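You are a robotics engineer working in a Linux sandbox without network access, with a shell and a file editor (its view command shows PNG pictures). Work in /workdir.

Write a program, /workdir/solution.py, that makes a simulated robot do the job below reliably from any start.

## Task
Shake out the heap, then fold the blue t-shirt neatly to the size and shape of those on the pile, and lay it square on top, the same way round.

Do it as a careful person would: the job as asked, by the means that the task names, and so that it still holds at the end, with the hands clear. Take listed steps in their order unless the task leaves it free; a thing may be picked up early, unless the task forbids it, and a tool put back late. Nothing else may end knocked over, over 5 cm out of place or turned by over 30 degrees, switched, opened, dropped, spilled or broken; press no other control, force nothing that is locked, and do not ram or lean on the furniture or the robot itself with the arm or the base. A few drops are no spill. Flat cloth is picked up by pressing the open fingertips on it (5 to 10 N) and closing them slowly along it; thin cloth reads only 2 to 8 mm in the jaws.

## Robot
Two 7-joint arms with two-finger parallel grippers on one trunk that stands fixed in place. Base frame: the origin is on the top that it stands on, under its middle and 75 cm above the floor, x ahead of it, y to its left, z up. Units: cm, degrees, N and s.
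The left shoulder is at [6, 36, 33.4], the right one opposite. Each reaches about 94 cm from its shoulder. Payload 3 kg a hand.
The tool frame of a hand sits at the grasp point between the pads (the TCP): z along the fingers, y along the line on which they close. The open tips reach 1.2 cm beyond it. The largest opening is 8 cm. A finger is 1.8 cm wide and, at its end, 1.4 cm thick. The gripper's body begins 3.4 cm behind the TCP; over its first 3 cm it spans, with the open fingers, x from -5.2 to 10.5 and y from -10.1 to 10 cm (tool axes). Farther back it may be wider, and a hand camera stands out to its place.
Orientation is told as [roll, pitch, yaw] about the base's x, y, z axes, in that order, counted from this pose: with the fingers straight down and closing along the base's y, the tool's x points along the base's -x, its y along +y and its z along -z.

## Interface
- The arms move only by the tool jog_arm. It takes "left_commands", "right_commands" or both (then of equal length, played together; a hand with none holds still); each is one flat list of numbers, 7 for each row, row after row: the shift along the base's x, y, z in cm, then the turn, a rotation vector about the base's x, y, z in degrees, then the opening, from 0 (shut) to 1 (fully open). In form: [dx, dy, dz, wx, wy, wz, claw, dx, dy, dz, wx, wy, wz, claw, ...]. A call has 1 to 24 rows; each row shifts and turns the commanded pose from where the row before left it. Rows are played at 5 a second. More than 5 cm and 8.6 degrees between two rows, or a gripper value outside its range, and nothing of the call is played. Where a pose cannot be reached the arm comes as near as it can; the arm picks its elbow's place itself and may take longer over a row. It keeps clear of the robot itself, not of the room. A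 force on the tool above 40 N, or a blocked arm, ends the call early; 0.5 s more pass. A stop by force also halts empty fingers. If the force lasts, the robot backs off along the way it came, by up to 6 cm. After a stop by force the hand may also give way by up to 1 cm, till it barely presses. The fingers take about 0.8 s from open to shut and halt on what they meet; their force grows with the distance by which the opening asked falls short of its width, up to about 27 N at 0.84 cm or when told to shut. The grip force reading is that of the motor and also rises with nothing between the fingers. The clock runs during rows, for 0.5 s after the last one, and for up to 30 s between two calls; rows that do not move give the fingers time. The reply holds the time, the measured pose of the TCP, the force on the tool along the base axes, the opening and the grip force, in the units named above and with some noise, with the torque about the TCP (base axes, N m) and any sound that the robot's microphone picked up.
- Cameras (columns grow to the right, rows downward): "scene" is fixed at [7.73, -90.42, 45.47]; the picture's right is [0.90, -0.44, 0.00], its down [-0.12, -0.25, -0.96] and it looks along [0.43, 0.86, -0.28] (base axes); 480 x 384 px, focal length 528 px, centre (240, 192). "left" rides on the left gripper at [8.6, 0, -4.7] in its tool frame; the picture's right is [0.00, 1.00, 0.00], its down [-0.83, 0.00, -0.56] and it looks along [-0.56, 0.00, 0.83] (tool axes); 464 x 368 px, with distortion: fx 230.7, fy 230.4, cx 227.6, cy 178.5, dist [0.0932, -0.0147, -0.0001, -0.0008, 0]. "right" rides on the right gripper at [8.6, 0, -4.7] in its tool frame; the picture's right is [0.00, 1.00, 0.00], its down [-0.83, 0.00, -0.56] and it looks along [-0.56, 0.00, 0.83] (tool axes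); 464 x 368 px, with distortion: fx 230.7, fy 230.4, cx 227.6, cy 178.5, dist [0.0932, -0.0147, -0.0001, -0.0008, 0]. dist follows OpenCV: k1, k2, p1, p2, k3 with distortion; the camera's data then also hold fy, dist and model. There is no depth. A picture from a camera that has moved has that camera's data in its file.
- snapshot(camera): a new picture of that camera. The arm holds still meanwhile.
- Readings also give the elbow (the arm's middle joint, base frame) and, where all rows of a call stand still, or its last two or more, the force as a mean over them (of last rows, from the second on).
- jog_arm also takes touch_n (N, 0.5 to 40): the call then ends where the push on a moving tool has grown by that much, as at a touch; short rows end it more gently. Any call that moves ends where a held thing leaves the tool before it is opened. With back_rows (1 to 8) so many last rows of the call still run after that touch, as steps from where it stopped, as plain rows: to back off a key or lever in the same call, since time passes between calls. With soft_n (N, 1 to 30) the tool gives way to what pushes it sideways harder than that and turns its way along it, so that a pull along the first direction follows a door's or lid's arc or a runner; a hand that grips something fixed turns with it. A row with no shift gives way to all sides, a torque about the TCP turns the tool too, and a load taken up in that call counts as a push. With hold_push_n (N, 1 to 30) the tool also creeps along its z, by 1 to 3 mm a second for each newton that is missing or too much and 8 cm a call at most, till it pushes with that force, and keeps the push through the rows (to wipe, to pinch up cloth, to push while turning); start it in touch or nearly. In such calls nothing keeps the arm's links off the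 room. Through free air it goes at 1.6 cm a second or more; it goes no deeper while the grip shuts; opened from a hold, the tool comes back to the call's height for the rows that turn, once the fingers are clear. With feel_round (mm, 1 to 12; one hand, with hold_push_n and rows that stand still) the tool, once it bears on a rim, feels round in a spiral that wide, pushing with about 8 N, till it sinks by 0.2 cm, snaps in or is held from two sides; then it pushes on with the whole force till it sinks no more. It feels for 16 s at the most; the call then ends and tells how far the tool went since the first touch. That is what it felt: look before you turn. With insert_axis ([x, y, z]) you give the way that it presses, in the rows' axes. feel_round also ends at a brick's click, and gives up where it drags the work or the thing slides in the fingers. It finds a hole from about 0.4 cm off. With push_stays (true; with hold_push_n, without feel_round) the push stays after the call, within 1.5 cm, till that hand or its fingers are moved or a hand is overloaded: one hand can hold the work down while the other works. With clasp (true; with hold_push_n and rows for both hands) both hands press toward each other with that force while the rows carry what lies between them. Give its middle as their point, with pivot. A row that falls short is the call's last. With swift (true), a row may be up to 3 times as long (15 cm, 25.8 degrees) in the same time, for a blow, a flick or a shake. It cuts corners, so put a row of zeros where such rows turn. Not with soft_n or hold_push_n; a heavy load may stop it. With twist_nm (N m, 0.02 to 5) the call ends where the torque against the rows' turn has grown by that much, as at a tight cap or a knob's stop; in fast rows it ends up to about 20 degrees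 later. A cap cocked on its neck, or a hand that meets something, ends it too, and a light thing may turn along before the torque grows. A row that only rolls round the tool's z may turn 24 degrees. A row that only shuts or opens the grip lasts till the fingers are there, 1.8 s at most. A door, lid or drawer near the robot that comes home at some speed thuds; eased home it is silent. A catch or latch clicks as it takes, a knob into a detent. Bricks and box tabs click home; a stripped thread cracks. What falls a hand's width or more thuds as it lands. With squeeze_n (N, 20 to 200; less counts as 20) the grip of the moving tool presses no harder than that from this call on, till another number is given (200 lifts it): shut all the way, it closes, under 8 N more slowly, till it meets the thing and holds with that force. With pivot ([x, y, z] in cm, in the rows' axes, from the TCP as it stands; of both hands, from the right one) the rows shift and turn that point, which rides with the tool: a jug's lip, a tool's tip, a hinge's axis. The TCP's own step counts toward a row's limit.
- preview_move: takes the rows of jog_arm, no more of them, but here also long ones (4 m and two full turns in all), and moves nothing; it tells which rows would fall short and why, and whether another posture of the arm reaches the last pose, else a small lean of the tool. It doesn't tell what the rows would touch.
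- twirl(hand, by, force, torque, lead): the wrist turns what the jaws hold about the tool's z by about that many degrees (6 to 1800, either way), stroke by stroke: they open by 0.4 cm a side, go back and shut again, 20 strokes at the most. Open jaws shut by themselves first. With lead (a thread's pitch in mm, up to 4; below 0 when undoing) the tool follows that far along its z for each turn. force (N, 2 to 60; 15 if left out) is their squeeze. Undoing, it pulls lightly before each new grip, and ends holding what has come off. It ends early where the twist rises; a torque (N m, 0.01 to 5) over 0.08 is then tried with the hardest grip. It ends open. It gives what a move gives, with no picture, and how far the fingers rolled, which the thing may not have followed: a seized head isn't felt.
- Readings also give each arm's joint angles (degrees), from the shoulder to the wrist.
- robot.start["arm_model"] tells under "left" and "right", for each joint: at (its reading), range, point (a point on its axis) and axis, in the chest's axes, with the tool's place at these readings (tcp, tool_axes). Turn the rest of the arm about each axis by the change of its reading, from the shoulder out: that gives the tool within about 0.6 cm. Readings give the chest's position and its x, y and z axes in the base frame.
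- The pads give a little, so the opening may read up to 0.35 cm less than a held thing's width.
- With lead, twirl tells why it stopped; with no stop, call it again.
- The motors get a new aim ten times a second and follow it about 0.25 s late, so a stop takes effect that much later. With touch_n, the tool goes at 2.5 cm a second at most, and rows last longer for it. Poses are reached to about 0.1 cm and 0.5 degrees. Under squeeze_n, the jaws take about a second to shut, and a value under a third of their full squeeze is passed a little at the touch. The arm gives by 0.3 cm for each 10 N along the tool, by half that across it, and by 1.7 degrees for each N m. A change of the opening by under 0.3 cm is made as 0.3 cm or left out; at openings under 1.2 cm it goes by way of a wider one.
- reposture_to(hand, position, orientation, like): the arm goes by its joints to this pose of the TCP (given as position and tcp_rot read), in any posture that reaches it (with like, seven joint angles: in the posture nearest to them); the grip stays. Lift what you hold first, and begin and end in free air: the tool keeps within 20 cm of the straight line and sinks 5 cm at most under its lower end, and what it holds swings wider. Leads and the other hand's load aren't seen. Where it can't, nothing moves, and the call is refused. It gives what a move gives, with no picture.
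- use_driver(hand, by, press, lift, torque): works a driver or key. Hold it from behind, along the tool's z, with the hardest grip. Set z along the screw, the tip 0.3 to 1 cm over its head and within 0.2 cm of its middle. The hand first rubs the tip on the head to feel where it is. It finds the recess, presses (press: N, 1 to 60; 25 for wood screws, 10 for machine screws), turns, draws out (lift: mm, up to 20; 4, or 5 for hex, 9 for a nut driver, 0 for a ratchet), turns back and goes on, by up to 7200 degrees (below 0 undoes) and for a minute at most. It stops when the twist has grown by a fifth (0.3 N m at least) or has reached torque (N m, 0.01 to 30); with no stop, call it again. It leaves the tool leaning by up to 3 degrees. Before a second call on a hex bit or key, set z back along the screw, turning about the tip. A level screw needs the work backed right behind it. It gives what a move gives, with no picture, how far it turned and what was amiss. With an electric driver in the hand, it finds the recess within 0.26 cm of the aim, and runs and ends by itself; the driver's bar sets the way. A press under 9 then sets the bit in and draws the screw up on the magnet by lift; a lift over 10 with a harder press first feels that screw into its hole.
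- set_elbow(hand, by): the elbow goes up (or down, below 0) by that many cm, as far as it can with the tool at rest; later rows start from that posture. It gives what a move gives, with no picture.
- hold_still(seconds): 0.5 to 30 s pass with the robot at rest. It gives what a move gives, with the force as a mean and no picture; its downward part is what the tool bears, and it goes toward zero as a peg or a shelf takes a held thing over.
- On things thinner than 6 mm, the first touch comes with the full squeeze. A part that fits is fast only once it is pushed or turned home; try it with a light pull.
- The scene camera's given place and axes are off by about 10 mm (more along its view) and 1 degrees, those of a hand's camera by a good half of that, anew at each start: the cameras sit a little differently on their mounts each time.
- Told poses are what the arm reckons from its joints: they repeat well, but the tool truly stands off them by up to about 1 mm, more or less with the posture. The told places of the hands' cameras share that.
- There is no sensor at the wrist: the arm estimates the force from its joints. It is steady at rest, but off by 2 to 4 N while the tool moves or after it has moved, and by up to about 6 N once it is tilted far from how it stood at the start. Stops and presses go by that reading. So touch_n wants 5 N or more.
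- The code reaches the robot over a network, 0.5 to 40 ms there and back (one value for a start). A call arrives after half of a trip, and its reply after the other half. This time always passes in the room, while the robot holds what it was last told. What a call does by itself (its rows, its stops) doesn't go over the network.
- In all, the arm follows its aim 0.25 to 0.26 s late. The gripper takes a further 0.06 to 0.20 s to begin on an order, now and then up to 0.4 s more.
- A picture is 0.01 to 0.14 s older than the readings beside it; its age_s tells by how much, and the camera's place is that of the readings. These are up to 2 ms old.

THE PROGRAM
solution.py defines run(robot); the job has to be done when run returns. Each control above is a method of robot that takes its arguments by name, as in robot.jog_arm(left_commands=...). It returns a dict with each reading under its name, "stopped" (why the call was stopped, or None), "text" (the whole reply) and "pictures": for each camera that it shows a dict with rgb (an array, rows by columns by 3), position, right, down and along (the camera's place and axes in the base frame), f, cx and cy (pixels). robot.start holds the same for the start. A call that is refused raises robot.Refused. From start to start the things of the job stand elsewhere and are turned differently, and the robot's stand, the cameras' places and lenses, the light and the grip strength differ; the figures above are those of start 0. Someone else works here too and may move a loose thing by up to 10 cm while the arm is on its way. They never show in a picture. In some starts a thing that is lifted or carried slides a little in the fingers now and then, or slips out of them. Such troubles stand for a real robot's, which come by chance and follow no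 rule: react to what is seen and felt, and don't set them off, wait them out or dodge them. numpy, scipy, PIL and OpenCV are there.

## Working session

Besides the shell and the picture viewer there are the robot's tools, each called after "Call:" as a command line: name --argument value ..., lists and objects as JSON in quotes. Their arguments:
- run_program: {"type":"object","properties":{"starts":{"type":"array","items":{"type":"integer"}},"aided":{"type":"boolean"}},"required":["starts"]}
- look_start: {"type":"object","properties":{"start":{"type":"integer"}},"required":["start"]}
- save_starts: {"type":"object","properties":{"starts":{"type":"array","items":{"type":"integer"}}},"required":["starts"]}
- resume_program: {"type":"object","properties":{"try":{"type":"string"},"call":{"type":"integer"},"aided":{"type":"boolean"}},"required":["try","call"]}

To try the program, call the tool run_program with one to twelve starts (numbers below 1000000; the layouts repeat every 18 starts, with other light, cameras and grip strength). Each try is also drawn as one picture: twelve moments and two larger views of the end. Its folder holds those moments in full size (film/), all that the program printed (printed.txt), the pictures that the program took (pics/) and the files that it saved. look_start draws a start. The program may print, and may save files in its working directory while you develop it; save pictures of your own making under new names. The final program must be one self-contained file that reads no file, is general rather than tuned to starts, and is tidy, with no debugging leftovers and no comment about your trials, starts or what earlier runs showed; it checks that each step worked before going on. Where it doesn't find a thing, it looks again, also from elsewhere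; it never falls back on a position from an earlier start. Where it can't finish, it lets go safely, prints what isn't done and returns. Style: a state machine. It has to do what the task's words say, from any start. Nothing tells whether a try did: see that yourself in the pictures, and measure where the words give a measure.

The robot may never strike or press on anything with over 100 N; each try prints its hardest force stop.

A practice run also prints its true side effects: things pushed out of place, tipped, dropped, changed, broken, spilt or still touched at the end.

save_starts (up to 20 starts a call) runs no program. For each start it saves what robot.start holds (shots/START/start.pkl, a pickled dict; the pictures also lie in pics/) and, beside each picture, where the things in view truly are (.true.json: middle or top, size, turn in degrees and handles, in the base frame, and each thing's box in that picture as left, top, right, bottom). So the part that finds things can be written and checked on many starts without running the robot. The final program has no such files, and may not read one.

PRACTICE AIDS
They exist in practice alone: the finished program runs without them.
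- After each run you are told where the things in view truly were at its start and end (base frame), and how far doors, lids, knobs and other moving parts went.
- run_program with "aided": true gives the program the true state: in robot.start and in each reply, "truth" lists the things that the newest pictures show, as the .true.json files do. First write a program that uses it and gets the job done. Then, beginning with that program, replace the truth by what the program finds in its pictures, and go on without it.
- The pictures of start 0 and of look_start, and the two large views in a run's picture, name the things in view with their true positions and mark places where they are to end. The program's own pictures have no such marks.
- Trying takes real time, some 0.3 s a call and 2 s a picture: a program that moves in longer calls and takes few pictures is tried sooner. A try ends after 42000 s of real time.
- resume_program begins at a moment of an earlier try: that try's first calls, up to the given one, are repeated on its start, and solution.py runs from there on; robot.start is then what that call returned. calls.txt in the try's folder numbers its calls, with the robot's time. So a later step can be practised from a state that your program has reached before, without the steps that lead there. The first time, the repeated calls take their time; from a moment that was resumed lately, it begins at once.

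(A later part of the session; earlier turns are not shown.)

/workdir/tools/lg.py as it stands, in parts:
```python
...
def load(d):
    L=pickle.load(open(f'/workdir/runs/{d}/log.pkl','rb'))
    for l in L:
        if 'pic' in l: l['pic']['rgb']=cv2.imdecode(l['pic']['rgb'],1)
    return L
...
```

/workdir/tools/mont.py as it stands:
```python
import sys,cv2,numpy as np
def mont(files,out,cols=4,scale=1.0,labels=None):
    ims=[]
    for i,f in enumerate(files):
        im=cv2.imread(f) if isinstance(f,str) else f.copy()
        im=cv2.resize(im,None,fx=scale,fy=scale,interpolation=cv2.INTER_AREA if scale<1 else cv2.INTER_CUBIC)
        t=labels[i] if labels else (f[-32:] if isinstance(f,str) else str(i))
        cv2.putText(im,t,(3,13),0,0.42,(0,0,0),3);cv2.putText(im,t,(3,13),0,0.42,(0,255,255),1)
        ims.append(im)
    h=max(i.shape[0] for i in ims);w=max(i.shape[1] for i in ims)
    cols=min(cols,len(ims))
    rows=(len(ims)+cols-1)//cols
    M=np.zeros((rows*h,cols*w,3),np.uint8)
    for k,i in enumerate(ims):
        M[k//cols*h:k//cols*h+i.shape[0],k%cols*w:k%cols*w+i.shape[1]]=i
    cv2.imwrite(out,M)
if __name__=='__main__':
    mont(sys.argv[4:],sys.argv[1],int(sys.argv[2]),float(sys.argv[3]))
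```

```bash
cd /workdir; cat s/4_job.py
```

```text
# ----------------------------------------------------------------------------------- the job

class Job:
    """The state machine. Each state is a method that returns the next state, or None at the end."""

    VISITS = {"survey": 5, "shake": 12, "spread": 16, "lay_flat": 14, "turn_over": 6, "fold_side": 14,
              "fold_bottom": 7, "draw": 4, "return_pile": 5, "recover": 20}

    def __init__(self, robot):
        self.robot = robot
        self.arms = Arms(robot)
        self.visits = Counter()
        self.done = []             # the states that have handled the shirt, in their order
        self.undone = "the shirt is not folded and not on the pile"
        self.resume = self.survey  # where to go on after trouble
        self.camera = None
        self.table = None
        self.size = None           # of a folded shirt: length + i width
        self.home = None           # where the pile belongs
        self.pile = None           # where it is
        self.pile_print = None     # the place of the topmost print, in the pile's axes
        self.pile_height = PILE_HEIGHT
        self.foot_twist = 0.0      # how the lowest shirt, which the fingers push, is turned against the pile
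        self.shirt = None
        self.shirt_print = None    # the place of its print, in the folded shirt's axes
        self.front = None
        self.grips = None          # where the next step takes hold
        self.held = None           # where the last one let go

    def work(self):
        state = self.survey
        try:
            while state:
                state = self.step(state)
        except GiveUp as reason:
            self.wind_up()
            print(f"Not done: {self.undone} ({reason}).")

    def step(self, state):
        name = state.__name__
        self.visits[name] += 1
        if self.visits[name] > self.VISITS.get(name, 80):
            raise GiveUp(f"the step '{name}' did not succeed")
        try:
            return state()
        except Trouble:
            self.done.append("trouble")
            return self.recover

    # Looking

    def picture(self, spot, z, yaw=0.0, lean=None):
        self.arms.travel(left=pose("left", spot, z, yaw, WIDE, lean), right=self.arms.rest("right"))
        self.robot.hold_still(seconds=0.5)
        return self.robot.snapshot(camera="left")["pictures"]["left"]

    def overview(self, y=3.0):
        """Two pictures that together show the table from the robot to its far edge."""
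        z = 59 + 0.6 * min(y, 0)
        return [self.picture(complex(39, y), z, lean=-24), self.picture(complex(47, y), z - 1, lean=4)]

    def plan(self, pictures, height):
        return Plan(pictures, self.camera, self.arms.table_z + height)

    def spot_pile(self, pictures, within):
        """Updates the pile's place from its topmost print; tells whether that was seen."""
        expected = self.pile.spot + toward(self.pile.angle) * self.pile_print.spot
        found = self.plan(pictures, self.pile_height).print_near(expected, within)
        if found:
            angle = wrap(found.angle - self.pile_print.angle)
            self.pile = Place(found.spot - toward(angle) * self.pile_print.spot, angle)
        return found is not None

    def find_pile(self):
        for aside, within in ((0, 14), (-12, 22), (12, 30)):
            pictures = self.overview(np.clip(self.pile.spot.imag + aside, -10, 55))
            if self.spot_pile(pictures, within):
                return pictures
        raise GiveUp("the pile is not to be seen")

    def beside_pile(self, pictures, height):
        """The shirt: the largest piece of blue cloth in the pictures that is not the pile."""
        plan = self.plan(pictures, height)
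        eye = pictures[-1]["position"]
        foot = rectangle(self.pile, self.size, 2.5)
        top = foot + (foot - complex(*eye[:2])) * self.pile_height / eye[2]
        on_top = (clearance(self.table) < 3) | (GRID.real < 55)
        pieces = blobs(plan.cloth & on_top & ~hull(np.append(foot, top)), 150)
        return Shirt(pieces[0], plan) if pieces else None

    def find_shirt(self, height=0.6):
        for y in (3, -18, 35):
            self.shirt = self.beside_pile(self.overview(y), height)
            if self.shirt:
                return
        raise GiveUp("the shirt is not to be seen")

    # Getting ready

    def survey(self):
        """Finds the table, the pile and the heap, and gauges the camera on the pile's print."""
        aside = 6 * (self.visits["survey"] - 1)
        pictures = self.overview(3 - aside) + self.overview(45 + aside)
        self.camera = Camera(np.zeros(6), table_tint(pictures[1]))
        plan = self.plan(pictures, 0)
        surface = blobs(ndimage.binary_opening(plan.grey, iterations=8), 1500)
        prints = self.plan(pictures[::-1], PILE_HEIGHT).prints()
        piles = [found for piece in blobs(plan.cloth, 700) for found in prints if sample(piece, found.spot)]
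        if not surface or not piles:
            return self.survey
        self.table = hull(GRID[surface[0]])
        free = clearance(plan.cloth | ~self.table) * (np.abs(np.abs(GRID - SHOULDER["left"]) - 55) < 15)
        self.arms.feel_table(GRID.flat[np.argmax(free)])

        emblem = piles[0].spot
        yaws = azimuth("left", emblem) + np.array([-75, 0, 75])
        close = [self.picture(emblem - toward(yaw) * 6, 34, yaw) for yaw in yaws]
        mount = fit_mount(pictures + close, self.camera.grey, emblem, self.arms.table_z + PILE_HEIGHT)
        self.camera = Camera(mount, self.camera.grey)
        plans = [self.plan([picture], PILE_HEIGHT) for picture in close + pictures]
        found = plans[1].print_near(emblem, 6) or piles[0]
        top = np.all([plan.cloth | ~plan.seen for plan in plans], axis=0) & (np.abs(GRID - emblem) < 30)
        front = Front(blobs(top, 300)[0], found)
        length = EMBLEM_DROP + front.length - front.local(found.spot).real
        self.size = complex(length, front.packet()[1].imag) + ROUNDING
        self.pile_print = Place(EMBLEM_DROP - length / 2, 0.0)
        self.home = self.pile = Place(found.spot - toward(found.angle) * self.pile_print.spot, found.angle)
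        self.shirt = self.beside_pile(pictures[:2], 2)
        return self.make_room

    def make_room(self):
        """Slides the pile aside where it lies in the way of the spread shirt."""
        self.resume = self.make_room
        area = polygon(WORK_AREA)
        gap, overhang = clearance(area) - clearance(~area), clearance(self.table)
        corners = rectangle(Place(0, 0), self.size)
        rim = np.linspace(corners, np.roll(corners, 1), 2, endpoint=False).ravel()

        def miss(place):
            spots = [place.spot + toward(place.angle) * point for point in rim]
            return np.sqrt(np.maximum(0, 3 - sample(gap, spots).min(axis=0)) / 4
                           + (sample(overhang, spots).max(axis=0) / 10) ** 2
                           + (np.maximum(0, place.spot.real - 68) / 16) ** 2 + ((place.angle - 5) / 80) ** 2)

        if gap[polygon(rectangle(self.pile, self.size))].min() < -1:
            self.slide_pile(Place(complex(min(self.pile.spot.real, 70), 52), 0.0), miss)
        return self.assess

    # Deciding what the shirt needs

    def assess(self):
        self.resume = self.assess
        self.find_shirt(1.5 if self.done[-1:] == ["fold_bottom"] else 0.6)
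        if "shake" not in self.done:
            return self.shake
        return self.next_fold() or self.next_by_hem() or self.next_spread() or self.shake

    def misses(self):
        """How many steps in a row have just gone wrong."""
        return len(list(itertools.takewhile(lambda name: name == "trouble", reversed(self.done))))

    def last_step(self):
        """The last step that handled the shirt to its end, and how many times in a row it did."""
        for name, times in itertools.groupby(name for name in reversed(self.done) if name != "trouble"):
            return name, len(list(times))
        return None, 0

    def next_fold(self):
        """The next state for a shirt that lies face up, smooth and straight."""
        if not self.shirt.print or self.misses() >= 3:
            return None
        front = self.front = Front(self.shirt.mask, self.shirt.print)
        if not front.collar_shows() or abs(heading(front.axis)) > 12:
            return None
        folded = {side: front.folded(side) for side in (1, -1)}
        if all(folded.values()) and front.length < self.size.real + 4:
            return self.fetch_pile if front.flaw(self.size) < 0.9 + 0.1 * self.visits["fold_bottom"] else None
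        if abs(front.length - SHIRT_LENGTH) > 3.5:
            return None
        half = self.size.imag / 2 - 0.3
        lines, middle = {}, {}
        for side in folded:
            lines[side], stray = front.edge_line(side, 7 if folded[side] else 38, front.length - 4)
            middle[side] = lines[side](front.length) - side * (half - TAPER if folded[side] else HEM_WIDTH / 2)
            if stray > 2:
                return None
        if abs(middle[1] - middle[-1]) > 4 or abs(middle[1] + middle[-1]) > 7:
            return None
        if all(folded.values()):
            level = self.size.real + 0.8
            slope = (lines[1][1] + lines[-1][1]) / 2
            self.grips = share_out(*(front.spot(complex(level - side * slope * half, lines[side](level) - side * 2))
                                     for side in folded))
            return self.grips and self.fold_bottom
        side = min((side for side in folded if not folded[side]), key=lambda side: side * front.neck.imag)
        at_shoulder = side * half + (lines[-side](6) + side * half) / 2 * folded[-side]
        at_hem = side * (half - TAPER) + (middle[-side] if folded[-side] else (middle[1] + middle[-1]) / 2)
        far, near = HANDS[::side]
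        self.grips = {far: front.spot(complex(front.bottom(at_hem) - 3, at_hem)),
                      near: front.spot(complex(6, at_shoulder))}
        return abs(self.grips[near].imag) < 18.5 and reaches(far, self.grips[far]) and self.fold_side

    def next_by_hem(self):
        """The next state for a shirt whose hem can be made out, unless it was just laid by that."""
        shirt, (name, times) = self.shirt, self.last_step()
        if name not in ("spread", "turn_over", "lay_flat") or times >= 4 or self.misses() >= 3:
            return None
        hems = shirt.free_hem() + shirt.hem_below_print()
        if name == "spread" and np.ptp(shirt.spots.real) < 40:
            hems += shirt.hanging_hem(self.held)
        for hem in hems:
            self.grips = share_out(*(spot + self.misses() * shirt.inward(spot) for spot in hem))
            if self.grips and np.abs(np.subtract.outer(hem, self.held)).min(axis=1).max() > 12:
                return self.lay_flat
        return None

    def next_spread(self):
        """The next state for a shirt that has two far corners to be spread by."""
        shirt, (name, times) = self.shirt, self.last_step()
        if self.misses() >= 3:
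            return None
        if name == "shake" and shirt.length() > 62:
            corners = shirt.ends()
        elif name == "spread" and times < 4:
            lowest = shirt.tip(1)
            held = [shirt.tip(toward(angle)) for angle in (125, -125)]
            corners = lowest, max(held, key=lambda corner: abs(corner - lowest))
        elif name == "lay_flat" and np.ptp(shirt.spots.imag) > 50 and np.ptp(shirt.spots.real) > 58:
            sleeves = shirt.spots[np.abs(shirt.spots.real - shirt.spots.real.min() - 21) < 1]
            corners = sleeves[np.argmax(sleeves.imag)], sleeves[np.argmin(sleeves.imag)]
        else:
            return None
        self.grips = share_out(*(shirt.grip(corner, self.misses()) for corner in corners))
        if not self.grips:
            return None
        flips = ((shirt.spots.mean() - self.grips["right"]) / (self.grips["left"] - self.grips["right"])).imag > 0
        return self.turn_over if name != "shake" and shirt.face_up == flips else self.spread

    # Opening the shirt out

    def let_go(self, step, opening):
        self.held = [self.arms.spot(hand) for hand in HANDS]
        self.arms.release(opening)
        self.done.append(step)
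        return self.assess

    def shake(self):
        """Lifts the shirt clear by one hand, shakes it and trails it out, which bares its lowest corner.

        It counts as shaken out once it has hung from such a corner; until then it is only loosened.
        """
        arms, shirt = self.arms, self.shirt
        middle = shirt.spots.mean()
        corners = sorted(shirt.corners, key=lambda corner: -abs(corner - middle))
        trailed = self.last_step()[0] in ("loosen", "shake")
        if trailed:
            corners.insert(0, min(shirt.ends(), key=np.real))
        options = [(hand, corner) for corner in corners for hand in ("right", "left")
                   if reaches(hand, shirt.grip(corner))]
        if not options:
            raise GiveUp("the shirt is out of reach")
        hand, corner = options[2 * (self.misses() // 2) % len(options)]
        spot = shirt.grip(corner, self.misses() % 2)
        arms.pinch({hand: (spot, jaw_yaw(hand, spot, shirt.inward(corner)))}, 5, 1.1 if trailed else 1.6)
        self.trail(hand)
        return self.let_go("shake" if trailed and shirt.length() > 56 else "loosen", 5)

    def trail(self, hand):
        arms = self.arms
        above, tail, head = (complex(x, y * SIDE[hand]) for x, y in ((44, 6), (24, -17), (77, 30)))
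        shakes = [(above - 5 * way, 81 + 4 * way) for way in (-1, 1, -1, 1)]
        lift = [((arms.spot(hand) + above) / 2, max(40, arms.height(hand))), (above, 84)]
        arms.lead({hand: lift + shakes}, [10, 10, 14, 14, 14, 14])
        arms.lead({hand: [(tail, 80), (tail, 74), (head - 4 * unit(head - tail), 7), (head, 3.5)]}, [7, 2, 8, 4])

    def hold_up(self):
        """Lifts the shirt by two corners and draws it taut; returns the distance between the hands."""
        arms = self.arms
        arms.pinch_pair(self.grips, opening=5, thickness=1.1)
        middle, course, length = arms.line()
        length = min(length - 2, 68)
        arms.carry((middle, course, length, 18, 8), (complex(60, SPREAD_Y), 90, length, 60, 10))
        return arms.tauten(77)

    def spread(self):
        """Holds the shirt up by two corners and lays it down toward the robot."""
        length = self.hold_up()
        end = 37 if self.last_step()[0] == "shake" else 31
        self.arms.carry(*((complex(x, SPREAD_Y), 90, length, height, step)
                          for x, height, step in ((85, 57, 8), (85, 54, 2), (end + 4, 8, 7), (end, 4.5, 4))))
        return self.let_go("spread", 5)

    def turn_over(self):
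        """Holds the shirt up by its sleeves and sets the hem down end on, so that the hands change sides."""
        length = min(self.hold_up(), 57)
        self.arms.carry((54 - 8j, 70, length, 59, 9), (50 - 12j, 0, length, 56, 8), (50 - 12j, 0, length, 53, 1),
                        (50 + 14j, 0, length, 28, 6), (50 + 14j, 0, length, 8, 6))
        return self.let_go("turn_over", 5)

    def lay_flat(self):
        """Lets the shirt hang by its hem and lays it out with the collar toward the robot."""
        arms = self.arms
        arms.pinch_pair(self.grips)
        middle, course, length = arms.line()
        arms.carry(((middle + 45) / 2, (course + 90) / 2, length, 35, 10), (34, 90, length, 69, 10))
        if length < HEM_WIDTH - 5:
            length = arms.tauten(HEM_WIDTH - 3)
        arms.carry(*((x, 90, length, height, step) for x, height, step in
                     ((12.5, 68, 5.5), (13, 66.5, 1), (18.5, 62, 4), (73, 7, 7), (78.5, 2.5, 4))))
        return self.let_go("lay_flat", 3.5)

    # Folding

    def peel(self, inward, lifts, stretch):
        """Folds under what lies beyond the held line.

        The line is lifted inward until the flap hangs, and is laid back where it was, on the flap.
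        lifts: how far inward and how high, by hand.
        """
        arms = self.arms
        _, course, length = arms.line()
        along = toward(course)
        stops = {}
        for hand, (far, high) in lifts.items():
            start = arms.spot(hand) + SIDE[hand] * along * stretch / 2
            low = arms.height(hand) + 0.6
            stops[hand] = [(start + inward * by, height) for by, height in
                           ((0.4 * far, 0.7 * high), (far, high), (far - 1, high - 0.5), (2.5, low + 1.3), (0, low))]
        higher = max(HANDS, key=lambda hand: lifts[hand][1])
        for leg, ((spot, height), (other, other_height)) in enumerate(zip(stops[higher], stops[OTHER[higher]])):
            aside = ((spot - other) / along).imag
            ahead = math.sqrt((length + stretch) ** 2 - aside ** 2 - (height - other_height) ** 2)
            stops[higher][leg] = other + along * complex(SIDE[higher] * ahead, aside), height
        arms.lead(stops, [6, 6, 0.4, 4.5, 2])

    def fold_side(self):
        far = max(HANDS, key=lambda hand: self.grips[hand].real)
        self.arms.pinch_pair(self.grips)
        self.peel(-1j * SIDE[far] * self.front.axis, {far: HEM_LIFT, OTHER[far]: SLEEVE_LIFT}, 1.5)
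        return self.let_go("fold_side", 3.5)

    def fold_bottom(self):
        self.arms.pinch_pair(self.grips, thickness=1.1)
        self.peel(1j * toward(self.arms.line()[1]), dict.fromkeys(HANDS, BOTTOM_LIFT), 0.5)
        return self.let_go("fold_bottom", 3.5)

    # Laying the shirt on the pile

    def slide_pile(self, goal, miss, bare=True):
        """Slides the pile toward the goal until its miss is under 1; tells whether that was reached."""
        shirt = self.shirt.mask if bare and self.shirt else np.zeros(GRID.shape, bool)
        route = Route(self.size, self.table, shirt, bare)
        for _ in range(9):
            if miss(self.pile) < 1:
                break
            move = route.first_move(turned(self.pile, self.foot_twist), turned(goal, self.foot_twist),
                                    lambda foot: miss(turned(foot, -self.foot_twist)))
            if move is None:
                break
            pushing = isinstance(move, Push)
            (self.push_pile if pushing else self.drag_pile)(move)
            self.find_pile()
            if pushing and move.length > 5:
                self.foot_twist += 0.8 * (np.clip(move.place().angle - self.pile.angle, -5, 5) - self.foot_twist)
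        return miss(self.pile) < 1

    def push_pile(self, push):
        arms = self.arms
        hand = "left" if push.within_reach("left") else "right"
        yaw = jaw_yaw(hand, *push.fingers(0.5))

        def at(part, back=0.0):
            spot, facing = push.fingers(part, back)
            return pose(hand, spot, arms.table_z + PUSH_HEIGHT, yaw + push.swing * (part - 0.5), WIDE, PUSH_LEAN * facing)

        arms.travel(**{hand: raised(at(0, 3), 13), OTHER[hand]: arms.rest(OTHER[hand])})
        arms.move({hand: raised(at(0, 3), 5), "step": 4}, {hand: at(0, 3), "step": 1.7}, {hand: at(0), "step": 1.5})
        self.pile = push.place(0.5)
        arms.move(*({hand: at(part)} for part in np.linspace(0, 1, 2 + int(push.length / 3))[1:]))
        self.pile = push.place(1)
        arms.move({hand: at(1, 3), "step": 2})

    def drag_pile(self, place):
        arms = self.arms
        on_top = pose("left", self.pile.spot, arms.table_z + PILE_HEIGHT + FINGERTIP + 0.6,
                      azimuth("left", self.pile.spot), WIDE)
        arms.travel(left=raised(on_top, 8), right=arms.rest("right"))
        arms.move({"left": on_top, "step": 2.5})
        arms.move({"left": arms.shifted("left"), "rows": 6},
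                  {"left": arms.shifted("left", place.spot - self.pile.spot), "step": 1.5}, hold_push_n=12)
        self.pile = place

    def fetch_pile(self):
        """Brings the pile in line beyond the folded shirt, where both hands reach across it."""
        packet, size, _ = self.front.packet()
        untouched = self.pile is self.home
        self.find_pile()
        if untouched:
            self.home = self.pile
        berth = Place(packet.spot + toward(packet.angle) * ((size.real + self.size.real) / 2 + 3), packet.angle)
        self.slide_pile(berth, off_by(berth, 1.7, 3, 7))
        return self.draw

    def draw(self):
        """Takes the folded shirt by the corners of its lower fold and draws it onto the pile."""
        arms = self.arms
        self.find_shirt(1.5)
        if not self.shirt.print:
            return self.make_room
        packet, size, _ = Front(self.shirt.mask, self.shirt.print).packet()
        self.shirt_print = relative(self.shirt.print, packet)
        corner = size / 2 - (3 + 2.5j)
        arms.pinch_pair({"left": packet.spot + toward(packet.angle) * corner,
                         "right": packet.spot + toward(packet.angle) * corner.conjugate()}, opening=5, thickness=1.4)
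        self.resume = self.inspect
        middle, course, length = arms.line()
        axis, square, length = toward(self.pile.angle), self.pile.angle + 90, length + 0.5
        end = self.pile.spot + axis * (corner.real + 0.3)
        arms.carry((middle - 3 * axis, course, length, 11, 4), (middle - 2 * axis, course, length, 18, 4),
                   (end - 17 * axis, square, length, 20, 3.5), (end - 7 * axis, square, length, 19, 3),
                   (end - 2 * axis, square, length, 12, 3), (end, square, length, np.interp(end.real, (87, 91), (7, 9.5)), 2),
                   floor=PILE_HEIGHT)
        arms.release(4.5)
        self.done.append("draw")
        return self.inspect

    def inspect(self):
        """Checks that the shirt lies square on the pile."""
        height = PILE_HEIGHT + FOLDED_HEIGHT
        pictures = [self.picture(self.pile.spot - 12, 48, lean=-4)]
        found = self.plan(pictures, height).print_near(self.pile.spot, 12)
        if not found:
            raise GiveUp("the shirt does not lie square on the pile")
        self.pile_height = height
        self.pile_print = relative(found, self.pile)
        self.undone = "the shirt is on the pile, but the pile is not back in its place"
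        return self.return_pile

    def return_pile(self):
        self.resume = self.return_pile
        if not self.slide_pile(self.home, off_by(self.home, 2.3, 2.3, 9), bare=False):
            raise GiveUp("the pile cannot be slid there")
        self.arms.travel(**{hand: self.arms.rest(hand) for hand in HANDS})
        return None

    # After trouble

    def recover(self):
        """Lays down what is still held, lets go and takes the job up again."""
        arms = self.arms
        holding = [hand for hand in HANDS if arms.holds(hand)]
        if holding and self.misses() < 3:
            if len(holding) == 1 and arms.height(holding[0]) > 30:
                empty = OTHER[holding[0]]
                arms.travel(**{empty: arms.rest(empty)})
                self.trail(holding[0])
                self.done.append("shake")
            else:
                arms.lead({hand: [(arms.spot(hand), min(arms.height(hand), 8))] for hand in holding}, [4])
        arms.release(5)
        return self.resume

    def wind_up(self):
        """Lets go and takes the hands clear."""
        try:
            self.arms.release(5)
            self.arms.travel(**{hand: self.arms.rest(hand) for hand in HANDS})
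        except Trouble as trouble:
            print(f"The hands could not be taken clear ({trouble}).")


def run(robot):
    Job(robot).work()
```

```bash
cd /workdir; ls runs | tail -30; ls runs/*029* | head -40; cat tools/seq.py; cat tools/z.py; cat tools/n.sh; cat tools/lg.py; cat tools/redo.py; cat tools/mk.py; cat tools/ed.py
```

```text
026_start37
026_start38
026_start39
026_start40
026_start41
026_start42
026_start44
026_start45
026_start47
026_start48
026_start51
026_start53
027_start54
027_start56
027_start60
027_start63
027_start64
027_start68
028_start72
028_start74
028_start78
028_start81
028_start82
028_start86
029_start100
029_start101
029_start90
029_start92
029_start96
029_start97
runs/029_start100:
calls.txt
film
film.png
log.pkl
notes.txt
pics
printed.txt
solution.py

runs/029_start101:
calls.txt
film
film.png
log.pkl
notes.txt
pics
printed.txt
solution.py

runs/029_start90:
calls.txt
film
film.png
log.pkl
notes.txt
pics
printed.txt
solution.py

runs/029_start92:
calls.txt
film
film.png
log.pkl
notes.txt
pics
printed.txt
solution.py

"""seq.py run starts [res] [first] [last] : the overview of every assess with the chosen grips"""
import sys; sys.path.insert(0,'/workdir/tools')
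from lg import *
res=float(sys.argv[3]) if len(sys.argv)>3 else 0.45
sel=slice(*[int(a) for a in sys.argv[4:6]]) if len(sys.argv)>5 else slice(None)
rows=[]
for d in dirs(sys.argv[1],sys.argv[2]):
    L=load(d); ims=[];labs=[]
    for i,l in enumerate(L):
        if l.get('enter') in ('assess','inspect','draw'):
            P=[];nxt=None
            for m in L[i+1:]:
                if 'enter' in m: nxt=m;break
                P.append(m)
            if len(P)<2: continue
            j=job_at(L,(nxt or l)['n'])
            im,px=ortho([p['pic'] for p in P[-2:]],j.camera.mount,j.arms.table_z+0.6,(5,100,-50,45),res)
            t=shirt_truth(P[-2]) or shirt_truth(P[-1])
            if t:
                for c,col in zip(t['own_corners']+[t['neck']],[(0,255,255)]*2+[(255,0,255)]*2+[(255,255,255)]): cv2.circle(im,px(complex(*c[:2])),2,col,-1)
            if nxt and j.grips and nxt['enter'] not in('shake','fetch_pile'):
                for h,g in j.grips.items(): cv2.drawMarker(im,px(g),(0,0,255) if h=='right' else (0,255,0),1,7,1)
            ims.append(im); labs.append(f"{d.split('start')[1]}#{P[-1]['n']} >{nxt['enter'] if nxt else ''}")
    rows.append((ims[sel],labs[sel]))
mont(sum([r[0] for r in rows],[]),'/workdir/view/a.png',int(1700/(95/res)),1,sum([r[1] for r in rows],[]))
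"""z.py box res cols dir:n,n ... : zoomed overview orthos with enhanced contrast"""
import sys; sys.path.insert(0,'/workdir/tools')
from lg import *
box=eval(sys.argv[1]); res=float(sys.argv[2]); ims=[];labs=[]
for a in sys.argv[4:]:
    d,ns=a.split(':'); r,s=d.split('_'); d=f'{r}_start{s}'; L=load(d)
    for n in ns.split(','):
        n,_,h=n.partition('@'); n=int(n)
        P=[l for l in L if 'pic' in l and l['n']<=n][-2:]; j=job_at(L,n)
        if P[1]['n']-P[0]['n']>4: P=P[1:]
        im,px=ortho([p['pic'] for p in P],j.camera.mount,j.arms.table_z+float(h or 0.6),box,res)
        f=im.astype(np.float32); g=cv2.GaussianBlur(f,(0,0),3/res); im=np.clip(f+1.5*(cv2.GaussianBlur(f,(0,0),.2/res)-g).mean(2,keepdims=True).clip(-15,15),0,255).astype(np.uint8)
        t=shirt_truth(P[0]) or shirt_truth(P[-1])
        if t:
            for c,col in zip(t['own_corners']+[t['neck']],[(0,255,255)]*2+[(255,0,255)]*2+[(255,255,255)]): cv2.circle(im,px(complex(*c[:2])),2,col,-1)
        for h,g in (j.grips or {}).items(): cv2.drawMarker(im,px(g),(0,0,255) if h=='right' else (0,255,0),1,7,1)
        ims.append(im); labs.append(f'{s}#{n}')
mont(ims,'/workdir/view/a.png',int(sys.argv[3]),1,labs)
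#!/bin/bash
# n.sh dir from to [width]
python3 - "$@" <<'P'
import sys,re
d,a,b=sys.argv[1],int(sys.argv[2]),int(sys.argv[3]); w=int(sys.argv[4]) if len(sys.argv)>4 else 220; n=0
for l in open(f'/workdir/runs/{d}/notes.txt'):
    m=re.search(r'#(\d+)',l)
    if m: n=int(m.group(1))
    if a<=n<=b and ' snap' not in l:
        if len(sys.argv)<6: l=re.sub(r' q=\[[^]]*\]','',l)
        print(re.sub(r'; the commanded.*','',l.strip())[:w])
P
import sys,glob,pickle,zlib; sys.path[:0]=['/workdir/s','/workdir/tools']
import importlib.util,types
src=''.join(open(f).read() for f in sorted(glob.glob('/workdir/s/[1-9]_*.py')))+open('/workdir/s/dev.py').read()
open('/workdir/s/coredev.py','w').write(src)
from coredev import *
from coredev import _r as rr
from mont import mont
def dirs(run,starts='all'):
    ds=sorted([d.split('/')[-1] for d in glob.glob(f'/workdir/runs/{run}_*')],key=lambda d:(len(d),d))
    return [d for d in ds if starts=='all' or d.split('start')[-1] in str(starts).split(',')]
def load(d):
    L=pickle.load(open(f'/workdir/runs/{d}/log.pkl','rb'))
    for l in L:
        if 'pic' in l: l['pic']['rgb']=cv2.imdecode(l['pic']['rgb'],1)
    return L
def job_at(L,n):
    e=[l for l in L if 'enter' in l and l['n']<=n][-1]
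    R=types.SimpleNamespace(start=pickle.load(open('/workdir/shots/0/start.pkl','rb')))
    j=Dev(R); j.recall(e['memory']); return j
def shirt_truth(l): return next((t for t in l['truth'] or [] if t['name']=='blue t-shirt'),None)
def ortho(pics,mount,z,box=(5,100,-55,45),res=0.25,fr=True):
    G=np.arange(box[0],box[1],res)[:,None]+1j*np.arange(box[2],box[3],res)
    im=np.zeros(G.shape+(3,),np.uint8); seen=np.zeros(G.shape,bool)
    for p in pics:
        u,v=(a.astype(np.float32) for a in project(p,mount,G,z)); f=(u>0)&(u<p['rgb'].shape[1]-1)&(v>0)&(v<(FINGER_ROW if fr else 367))&~seen
        im[f]=cv2.remap(p['rgb'],u,v,cv2.INTER_CUBIC)[f][:,::-1]; seen|=f
    px=lambda s:(int(round((s.imag-box[2])/res)),int(round((s.real-box[0])/res)))
    for x in range(0,120,10):
        for y in range(-80,100,10): cv2.drawMarker(im,px(x+1j*y),(0,0,255*(y==0 or x==50)),0,3)
    return im,px
def pairs(L):
    P=[l for l in L if 'pic' in l and l['cam']=='left']
    return [(a,b) for a,b in zip(P,P[1:]) if a['pic']['along'][0]<0.25 and a['pic']['position'][2]>45 and b['n']-a['n']<=3 and abs(a['pic']['position'][1]-b['pic']['position'][1])<1]
"""redo.py runs : replays every assess offline with the present code and draws the decision"""
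import sys; sys.path.insert(0,'/workdir/tools')
from lg import *
ims=[];labs=[]; only=sys.argv[2].split(',') if len(sys.argv)>2 else None
for r in sys.argv[1].split(','):
  for d in dirs(r):
    L=load(d)
    for i,l in enumerate(L):
        if l.get('enter')=='assess' and i+2<len(L) and 'pic' in L[i+2]:
            j=job_at(L,l['n']); P=[L[i+1]['pic'],L[i+2]['pic']]; j.overview=lambda y=0:P
            nm=j.last_step()[0]
            if only and nm not in only: continue
            if j.held is None and nm:
                j.find_shirt(); j.held=[j.shirt.tip(toward(a)) for a in ((125,-125) if nm=='spread' else (40,-40))]
            s=j.assess()
            im,px=ortho(P,j.camera.mount,j.arms.table_z+0.6,(5,100,-50,45),0.5)
            t=shirt_truth(L[i+1])
            if t:
                for c,col in zip(t['own_corners']+[t['neck']],[(0,255,255)]*2+[(255,0,255)]*2+[(255,255,255)]): cv2.circle(im,px(complex(*c[:2])),2,col,-1)
            if s.__name__!='shake':
                for h,g in j.grips.items(): cv2.drawMarker(im,px(g),(0,0,255) if h=='right' else (0,255,0),1,7,1)
            ims.append(im); labs.append(f"{d.split('start')[1]}#{L[i+2]['n']}>{s.__name__} {np.ptp(j.shirt.spots.real):.0f}")
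mont(ims,'/workdir/view/a.png',9,1,labs)
#!/usr/bin/env python3
"""mk.py [test.py] [run_dir:call]  -> solution.py ; 'final' builds without wrapper"""
import sys,pickle,base64,glob
src=''.join(open(f).read() for f in sorted(glob.glob('/workdir/s/[1-9]_*.py')))
open('/workdir/s/core.py','w').write(src)
a=sys.argv[1:]
if a!=['final']:
    src+=open('/workdir/s/dev.py').read()
    open('/workdir/s/coredev.py','w').write(src)
    for x in a:
        if ':' in x:
            d,n=x.split(':'); L=pickle.load(open(f'/workdir/runs/{d}/log.pkl','rb'))
            e=[l for l in L if 'enter' in l and l['n']<=int(n)][-1]; print('memory of',e['enter'],e['n'])
            src+=f"MEMORY={base64.b64encode(e['memory'])!r}; CALL0={n}\n"
        else: src+=open('/workdir/s/'+x).read()
open('/workdir/solution.py','w').write(src)
def sub(f,a,b):
    f='/workdir/s/'+{1:'1_arms',2:'2_vision',3:'3_pile',4:'4_job','d':'dev'}[f]+'.py'
    s=open(f).read(); assert s.count(a)>=1,(f,a); open(f,'w').write(s.replace(a,b))
def between(f,a,b,new):
    f='/workdir/s/'+{1:'1_arms',2:'2_vision',3:'3_pile',4:'4_job','d':'dev'}[f]+'.py'
    s=open(f).read(); i=s.index(a); j=s.index(b,i+1); open(f,'w').write(s[:i]+new+s[j:])
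```

```bash
cd /workdir; python3 tools/seq.py 029 97,100,101 0.45
```

```text
(no output)
```

View /workdir/view/a.png

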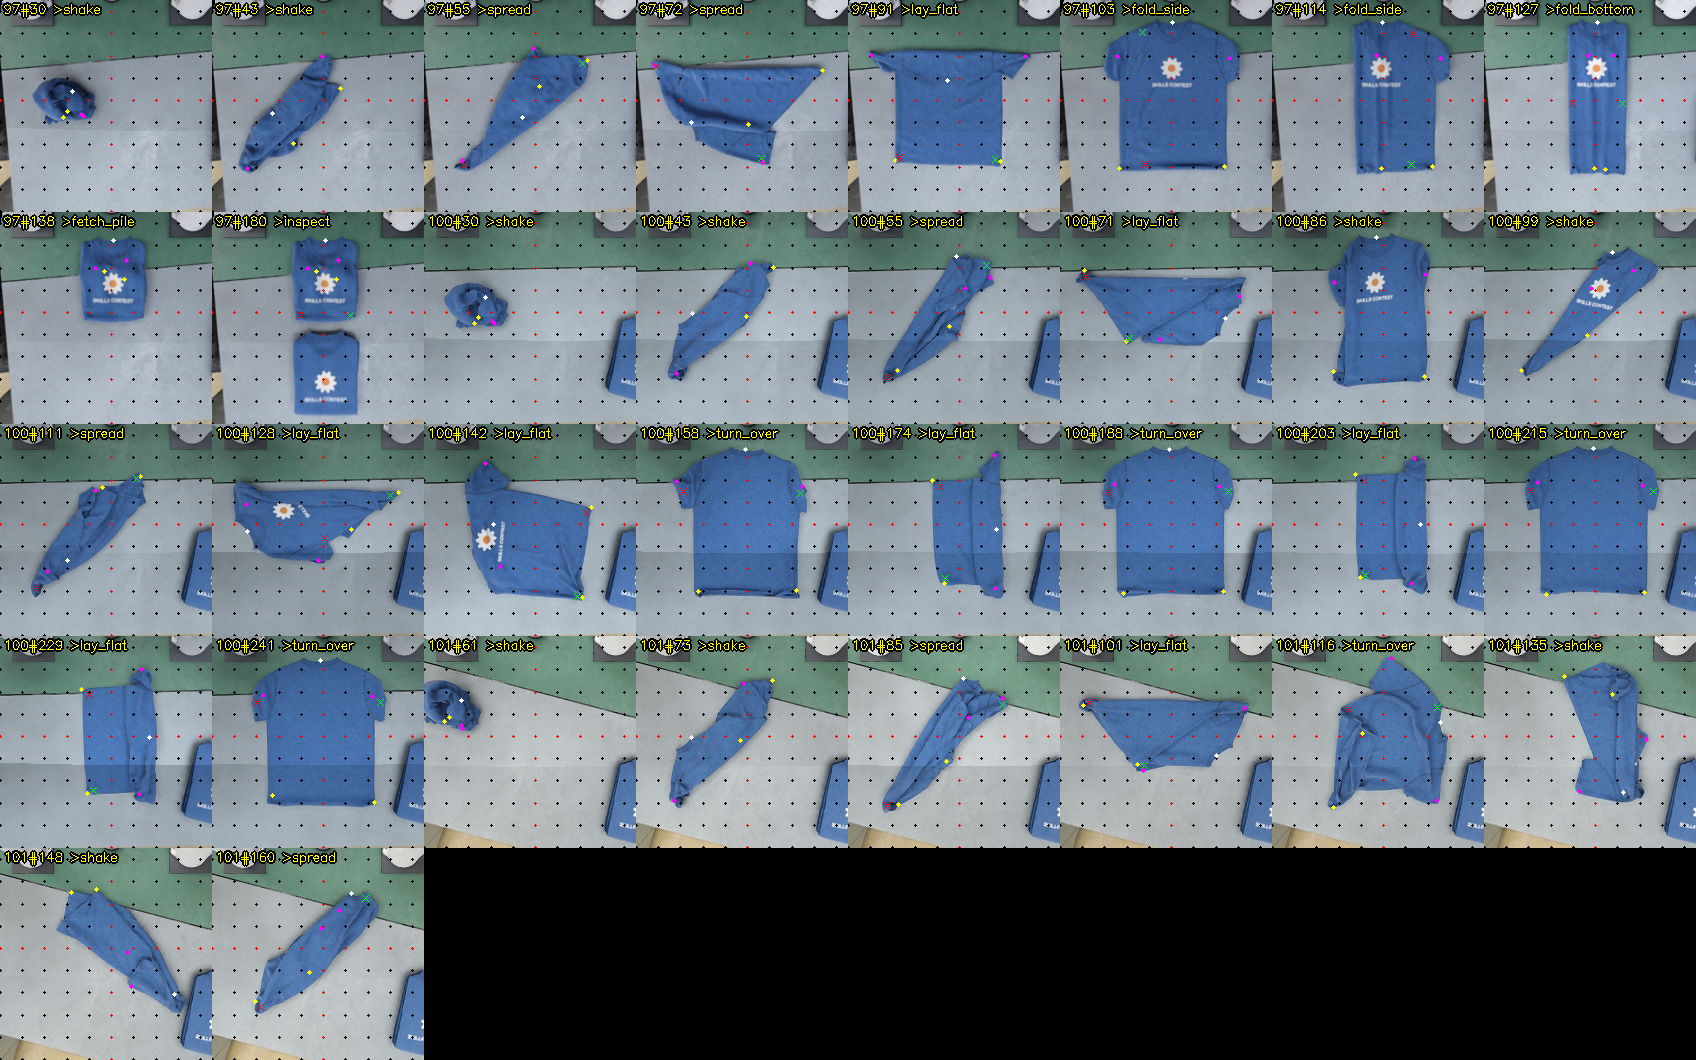

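View /workdir/runs/029_start97/film.png

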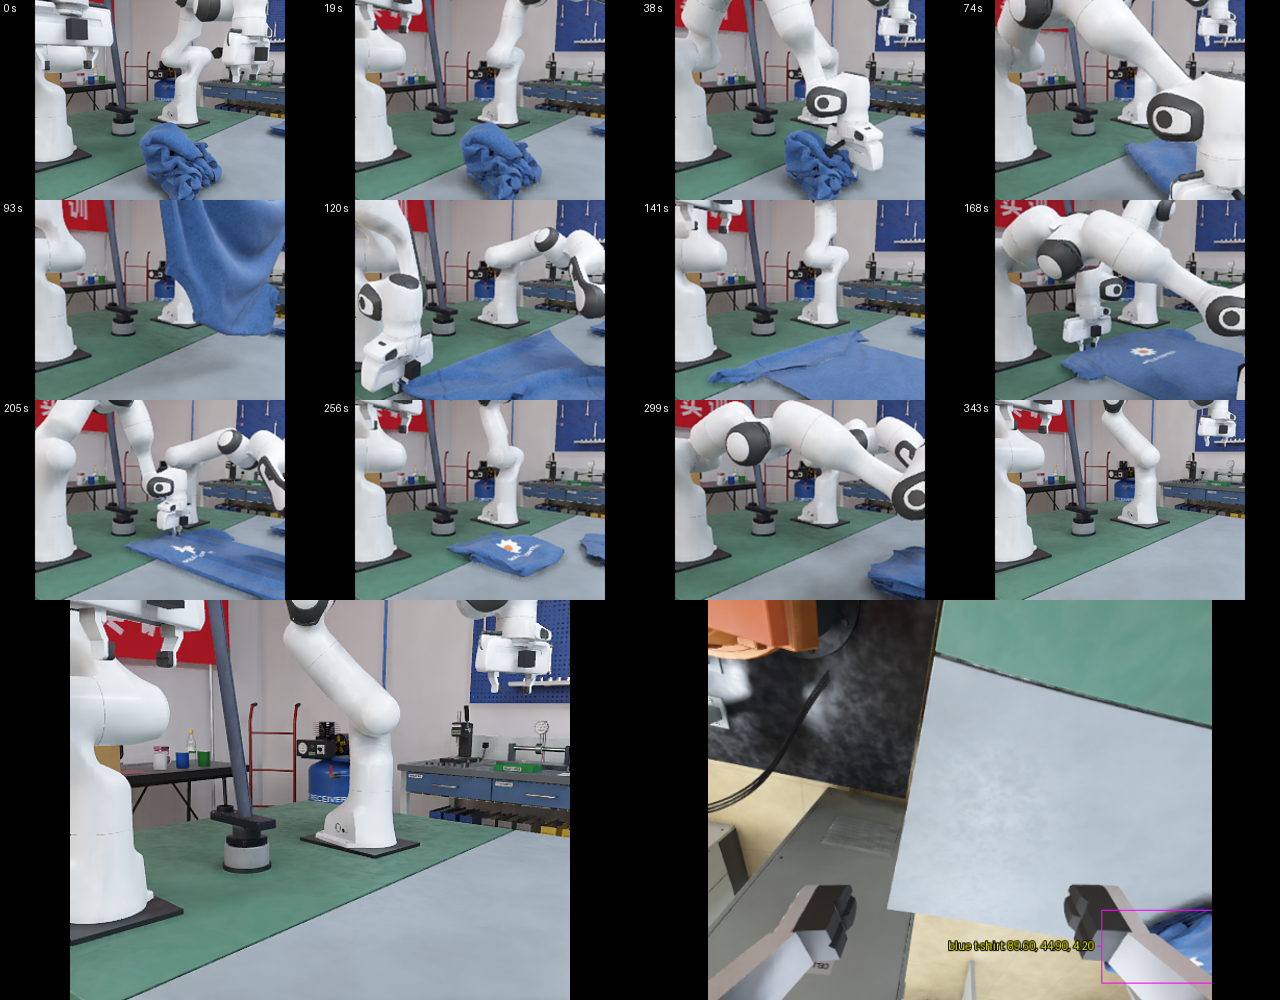

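```bash
cd /workdir; grep -E "STATE|PUSH|snap|END|FLAW" runs/029_start97/notes.txt | sed -n '/fold_bottom/,$p' | cut -c1-330; cat runs/029_start97/printed.txt | tail -5; python3 tools/z.py "(48,108,-25,25)" 0.14 4 029_97:180@3.9,190@6.5
```

```text
STATE fold_bottom after #127 t=218 grips={'left': (51.4, 12.1), 'right': (51.4, -10.3)} pile=[(61.9, 59.1), -3.5]
STATE assess after #132 t=233 grips= pile=[(61.9, 59.1), -3.5]
  #135 snap shirt [[[31.6,-3.4,-0.7],[35.2,5.7,-0.7],[26.7,6.6,-0.8],[30.4,-7.1,0.7]],[17.4,0.7,-0.7],0.3,3.6]
  #138 snap shirt [[[31.6,-3.4,-0.7],[35.2,5.7,-0.7],[26.7,6.6,-0.8],[30.4,-7.1,0.7]],[17.4,0.7,-0.7],0.3,3.6]
FLAW 1.06 [[(35.2, 1.0), 0.6], (37.6, 28.9), 1.6]
STATE fetch_pile after #138 t=237 grips={'left': (51.4, 12.1), 'right': (51.4, -10.3)} pile=[(61.9, 59.1), -3.5]
  #141 snap shirt [[[31.6,-3.4,-0.7],[35.2,5.7,-0.7],[26.7,6.6,-0.8],[30.4,-7.1,0.7]],[17.4,0.7,-0.7],0.3,3.6]
  #144 snap shirt [[[31.6,-3.4,-0.7],[35.2,5.7,-0.7],[26.7,6.6,-0.8],[30.4,-7.1,0.7]],[17.4,0.7,-0.7],0.3,3.6]
PUSH [(62.0, 59.1), -3.3] -> [(68.4, 30.6), 28.6] off -4.5
  #151 snap shirt [[[31.6,-3.4,-0.7],[35.2,5.7,-0.7],[26.7,6.6,-0.8],[30.4,-7.1,0.7]],[17.4,0.7,-0.7],0.3,3.6]
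  #154 snap shirt [[[31.6,-3.4,-0.7],[35.2,5.7,-0.7],[26.7,6.6,-0.8],[30.4,-7.1,0.7]],[17.4,0.7,-0.7],0.3,3.6]
PUSH [(69.8, 30.9), 33.7] -> [(73.1, 23.1), 16.0] off 6.8
  #161 snap shirt [[[31.6,-3.4,-0.7],[35.2,5.7,-0.7],[26.7,6.6,-0.8],[30.4,-7.1,0.7]],[17.4,0.7,-0.7],0.3,3.6]
  #164 snap shirt [[[31.6,-3.4,-0.7],[35.2,5.7,-0.7],[26.7,6.6,-0.8],[30.4,-7.1,0.7]],[17.4,0.7,-0.7],0.3,3.6]
PUSH [(73.1, 22.6), 19.6] -> [(75.4, 1.4), -3.3] off 3.8
  #171 snap shirt [[[31.6,-3.4,-0.7],[35.2,5.7,-0.7],[26.7,6.6,-0.8],[30.4,-7.1,0.7]],[17.4,0.7,-0.7],0.3,3.6]
  #174 snap shirt [[[31.6,-3.4,-0.7],[35.2,5.7,-0.7],[26.7,6.6,-0.8],[30.4,-7.1,0.7]],[17.4,0.7,-0.7],0.3,3.6]
STATE draw after #174 t=279 grips={'left': (51.4, 12.1), 'right': (51.4, -10.3)} pile=[(75.3, 1.1), 0.7]
  #177 snap shirt [[[31.6,-3.4,-0.7],[35.2,5.7,-0.7],[26.7,6.6,-0.8],[30.4,-7.1,0.7]],[17.4,0.7,-0.7],0.3,3.6]
  #180 snap shirt [[[31.6,-3.4,-0.7],[35.2,5.7,-0.7],[26.7,6.6,-0.8],[30.4,-7.1,0.7]],[17.4,0.7,-0.7],0.3,3.6]
STATE inspect after #186 t=300 grips={'left': (51.4, 12.1), 'right': (51.4, -10.3)} pile=[(75.3, 1.1), 0.7]
  #189 snap shirt [[[67.8,-4.7,3.7],[67.7,6.6,4.0],[68.2,6.6,4.1],[72.1,-7.2,3.9]],[59.4,0.8,3.2],0.31,6.5]
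STATE return_pile after #189 t=302 grips={'left': (51.4, 12.1), 'right': (51.4, -10.3)} pile=[(75.3, 1.1), 0.7]
PUSH [(75.3, 1.1), 0.7] -> [(79.3, 24.8), -16.1] off 2.2
  #197 snap shirt [[[71.1,20.7,3.7],[73.9,31.7,4.0],[74.4,31.6,4.1],[74.7,17.2,3.9]],[64.5,28.2,3.2],0.32,6.5]
  #200 snap shirt [[[71.1,20.7,3.7],[73.9,31.7,4.0],[74.4,31.6,4.1],[74.7,17.2,3.9]],[64.5,28.2,3.2],0.32,6.5]
PUSH [(79.7, 24.4), -14.4] -> [(85.3, 43.2), -16.6] off 0.0
  #207 snap shirt [[[76.8,39.4,3.7],[79.7,50.3,4.0],[80.2,50.2,4.1],[80.4,35.8,3.9]],[70.2,46.9,3.2],0.31,6.6]
  #210 snap shirt [[[76.8,39.4,3.7],[79.7,50.3,4.0],[80.2,50.2,4.1],[80.4,35.8,3.9]],[70.2,46.9,3.2],0.31,6.6]
PUSH [(85.3, 43.0), -14.8] -> [(86.4, 46.5), -16.7] off 0.0
  #217 snap shirt [[[77.7,42.6,3.7],[80.5,53.6,4.0],[81.1,53.4,4.1],[81.3,39.1,3.9]],[71.1,50.1,3.2],0.31,6.6]
  #220 snap shirt [[[77.7,42.6,3.7],[80.5,53.6,4.0],[81.1,53.4,4.1],[81.3,39.1,3.9]],[71.1,50.1,3.2],0.31,6.6]
END t=343 home=[(62.0, 59.1), -3.3] pile=[(86.2, 46.3), -14.3] size=(36.8, 28.2) zt=-0.79 mount=[[0.77, 0.51, -0.41, -0.21, 1.17, 0.05], [0.12, 0.06, 5.25]]
7 (23, 17) (34, 29)
Not done: the shirt is on the pile, but the pile is not back in its place (the pile cannot be slid there).
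t=343 loosen shake spread spread lay_flat fold_side fold_side fold_bottom draw
```

```bash
cd /workdir; bash tools/n.sh 029_start97 180 222 200; ls runs/029_start97/pics | tail -12
```

```text
#181 jog n=5S dt=3.3 t=286 re=2 l[51.2,12.9,11.8][0,-1,-89] F=[0,-1,-2] o=4.95 r[51.5,-10.8,11.8][0,0,91] F=[0,0,0] o=4.97
#182 jog n=3 dt=1.9 t=288 re=18 l[51.2,12.9,1.9][0,0,-89] F=[0,0,0] o=4.95 r[51.4,-10.8,1.8][0,0,91] F=[1,1,0] o=4.97
#183 jog n=10H dt=3.3 t=292 re=54 l[51.3,12.9,1.3][0,0,-89] F=[0,-1,2] o=1.36 r[51.5,-10.7,1.4][0,0,91] F=[1,1,3] o=1.41 STOP stopped in row 9 (right hand): the held thing left the tool
#184 jog n=4 dt=1.3 t=293 re=18 l[51.3,12.9,1.5][0,0,-89] F=[0,-2,0] o=0.35 r[51.5,-10.8,1.5][0,0,91] F=[1,1,0] o=0.66
#185 jog n=22S dt=4.9 t=298 re=106 l[91.3,13.5,8.6][37,-10,-92] F=[-1,-2,-2] o=0.35 r[91.7,-10.8,8.7][-37,-9,94] F=[-1,1,-1] o=0.66
#186 jog n=3 dt=1.7 t=300 re=37 l[91.3,13.4,14.7][37,-10,-92] F=[0,-1,-1] o=4.49 r[91.7,-10.8,14.7][-37,-9,94] F=[0,0,-1] o=4.44
STATE inspect after #186 t=300 grips={'left': (51.4, 12.1), 'right': (51.4, -10.3)} pile=[(75.3, 1.1), 0.7]
#187 jog n=6S dt=2.3 t=302 re=7 l[63.2,1.1,48.0][0,4,0] F=[-1,0,0] o=7.96 r[39.0,-44.9,40.0][0,0,20] F=[0,1,-1] o=7.94
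STATE return_pile after #189 t=302 grips={'left': (51.4, 12.1), 'right': (51.4, -10.3)} pile=[(75.3, 1.1), 0.7]
PUSH [(75.3, 1.1), 0.7] -> [(79.3, 24.8), -16.1] off 2.2
#190 jog n=5S dt=3.2 t=305 re=2 l[35.0,52.0,39.9][0,0,-20] F=[0,0,-2] o=7.96 r[72.0,-17.2,13.8][0,-22,87] F=[-1,-1,0] o=7.94
#191 rep n=0 dt=2.3 t=307 re=2 l[35.0,52.0,40.0][0,0,-20] F=[-1,0,-1] o=7.96
#192 jog n=8 dt=2.1 t=309 re=14 r[72.2,-14.2,1.0][0,-22,87] F=[-1,-1,-1] o=7.94
#193 jog n=9 dt=2.3 t=312 re=46 r[72.8,10.6,1.0][0,-22,74] F=[0,-2,0] o=7.94
#194 jog n=2 dt=0.9 t=313 re=15 r[72.1,7.7,1.0][0,-22,74] F=[0,1,-1] o=7.94
#195 jog n=8S dt=2.4 t=315 re=2 l[39.0,24.8,58.9][0,24,0] F=[-1,1,-1] o=7.96 r[38.9,-45.1,40.0][0,0,20] F=[0,1,-1] o=7.94
#198 jog n=2S dt=1.9 t=317 re=1 l[47.0,24.9,58.0][0,-3,0] F=[1,-1,0] o=7.96 r[39.1,-45.0,40.0][0,0,20] F=[0,0,0] o=7.94
PUSH [(79.7, 24.4), -14.4] -> [(85.3, 43.2), -16.6] off 0.0
#201 jog n=6S dt=3.0 t=320 re=2 l[74.5,6.7,14.0][0,22,-107] F=[0,0,-1] o=7.96 r[39.0,-45.0,40.1][0,0,20] F=[0,0,0] o=7.94
#202 jog n=8 dt=2.1 t=322 re=11 l[75.2,9.5,0.8][0,22,-106] F=[0,-1,-1] o=7.96
#203 jog n=7 dt=2.7 t=325 re=48 l[80.9,28.4,1.1][0,22,-106] F=[-2,-1,-1] o=7.96
#204 jog n=2 dt=1.6 t=326 re=17 l[79.9,25.6,1.0][0,22,-107] F=[0,-1,-1] o=7.96
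#205 jog n=8S dt=2.2 t=328 re=2 l[39.0,43.1,59.0][0,23,0] F=[0,0,-1] o=7.96 r[39.0,-45.0,40.0][0,0,20] F=[0,1,0] o=7.94
#208 jog n=2S dt=1.9 t=330 re=1 l[47.0,43.2,58.0][0,-3,0] F=[-1,-1,-1] o=7.96 r[39.0,-45.0,39.9][0,0,20] F=[0,1,0] o=7.94
PUSH [(85.3, 43.0), -14.8] -> [(86.4, 46.5), -16.7] off 0.0
#211 jog n=6S dt=3.0 t=333 re=2 l[80.0,25.1,13.9][0,22,-107] F=[0,-1,-2] o=7.96 r[39.0,-45.0,40.0][0,0,20] F=[1,1,-1] o=7.94
#212 jog n=7 dt=1.9 t=335 re=13 l[81.0,28.3,0.9][0,22,-107] F=[0,-1,-1] o=7.96
#213 jog n=2 dt=0.9 t=336 re=17 l[82.0,31.7,1.0][0,22,-106] F=[-1,-2,-1] o=7.96
#214 jog n=2 dt=0.9 t=337 re=13 l[81.1,28.9,1.0][0,22,-107] F=[1,0,-1] o=7.96
#215 jog n=8S dt=2.1 t=339 re=2 l[39.0,46.5,59.0][0,23,0] F=[0,-2,-2] o=7.96 r[39.0,-45.0,40.0][0,0,20] F=[0,1,0] o=7.94
#218 jog n=2S dt=2.0 t=341 re=1 l[47.0,46.6,58.0][0,-3,0] F=[-1,-1,-2] o=7.96 r[39.1,-45.0,40.0][0,0,20] F=[1,1,0] o=7.94
#221 jog n=2S dt=2.1 t=343 re=1 l[35.0,52.0,39.9][0,0,-20] F=[1,-1,-1] o=7.96 r[38.9,-44.9,40.0][0,0,20] F=[1,0,0] o=7.94
END t=343 home=[(62.0, 59.1), -3.3] pile=[(86.2, 46.3), -14.3] size=(36.8, 28.2) zt=-0.79 mount=[[0.77, 0.51, -0.41, -0.21, 1.17, 0.05], [0.12, 0.06, 5.25]]
230_left.json
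230_left.png
233_left.json
233_left.png
240_left.json
240_left.png
243_left.json
243_left.png
251_left.json
251_left.png
254_left.json
254_left.png
```

```bash
cd /workdir; python3 - <<'P'
import sys; sys.path.insert(0,'tools')
from lg import *
L=load('029_start97')
ims=[l['pic']['rgb'][:,:,::-1] for l in L if 'pic' in l and l['n'] in (177,180,189,197,200,220)]
mont(ims,'view/a.png',3,1.3,['']*6)
P
```

```text
(no output)
```

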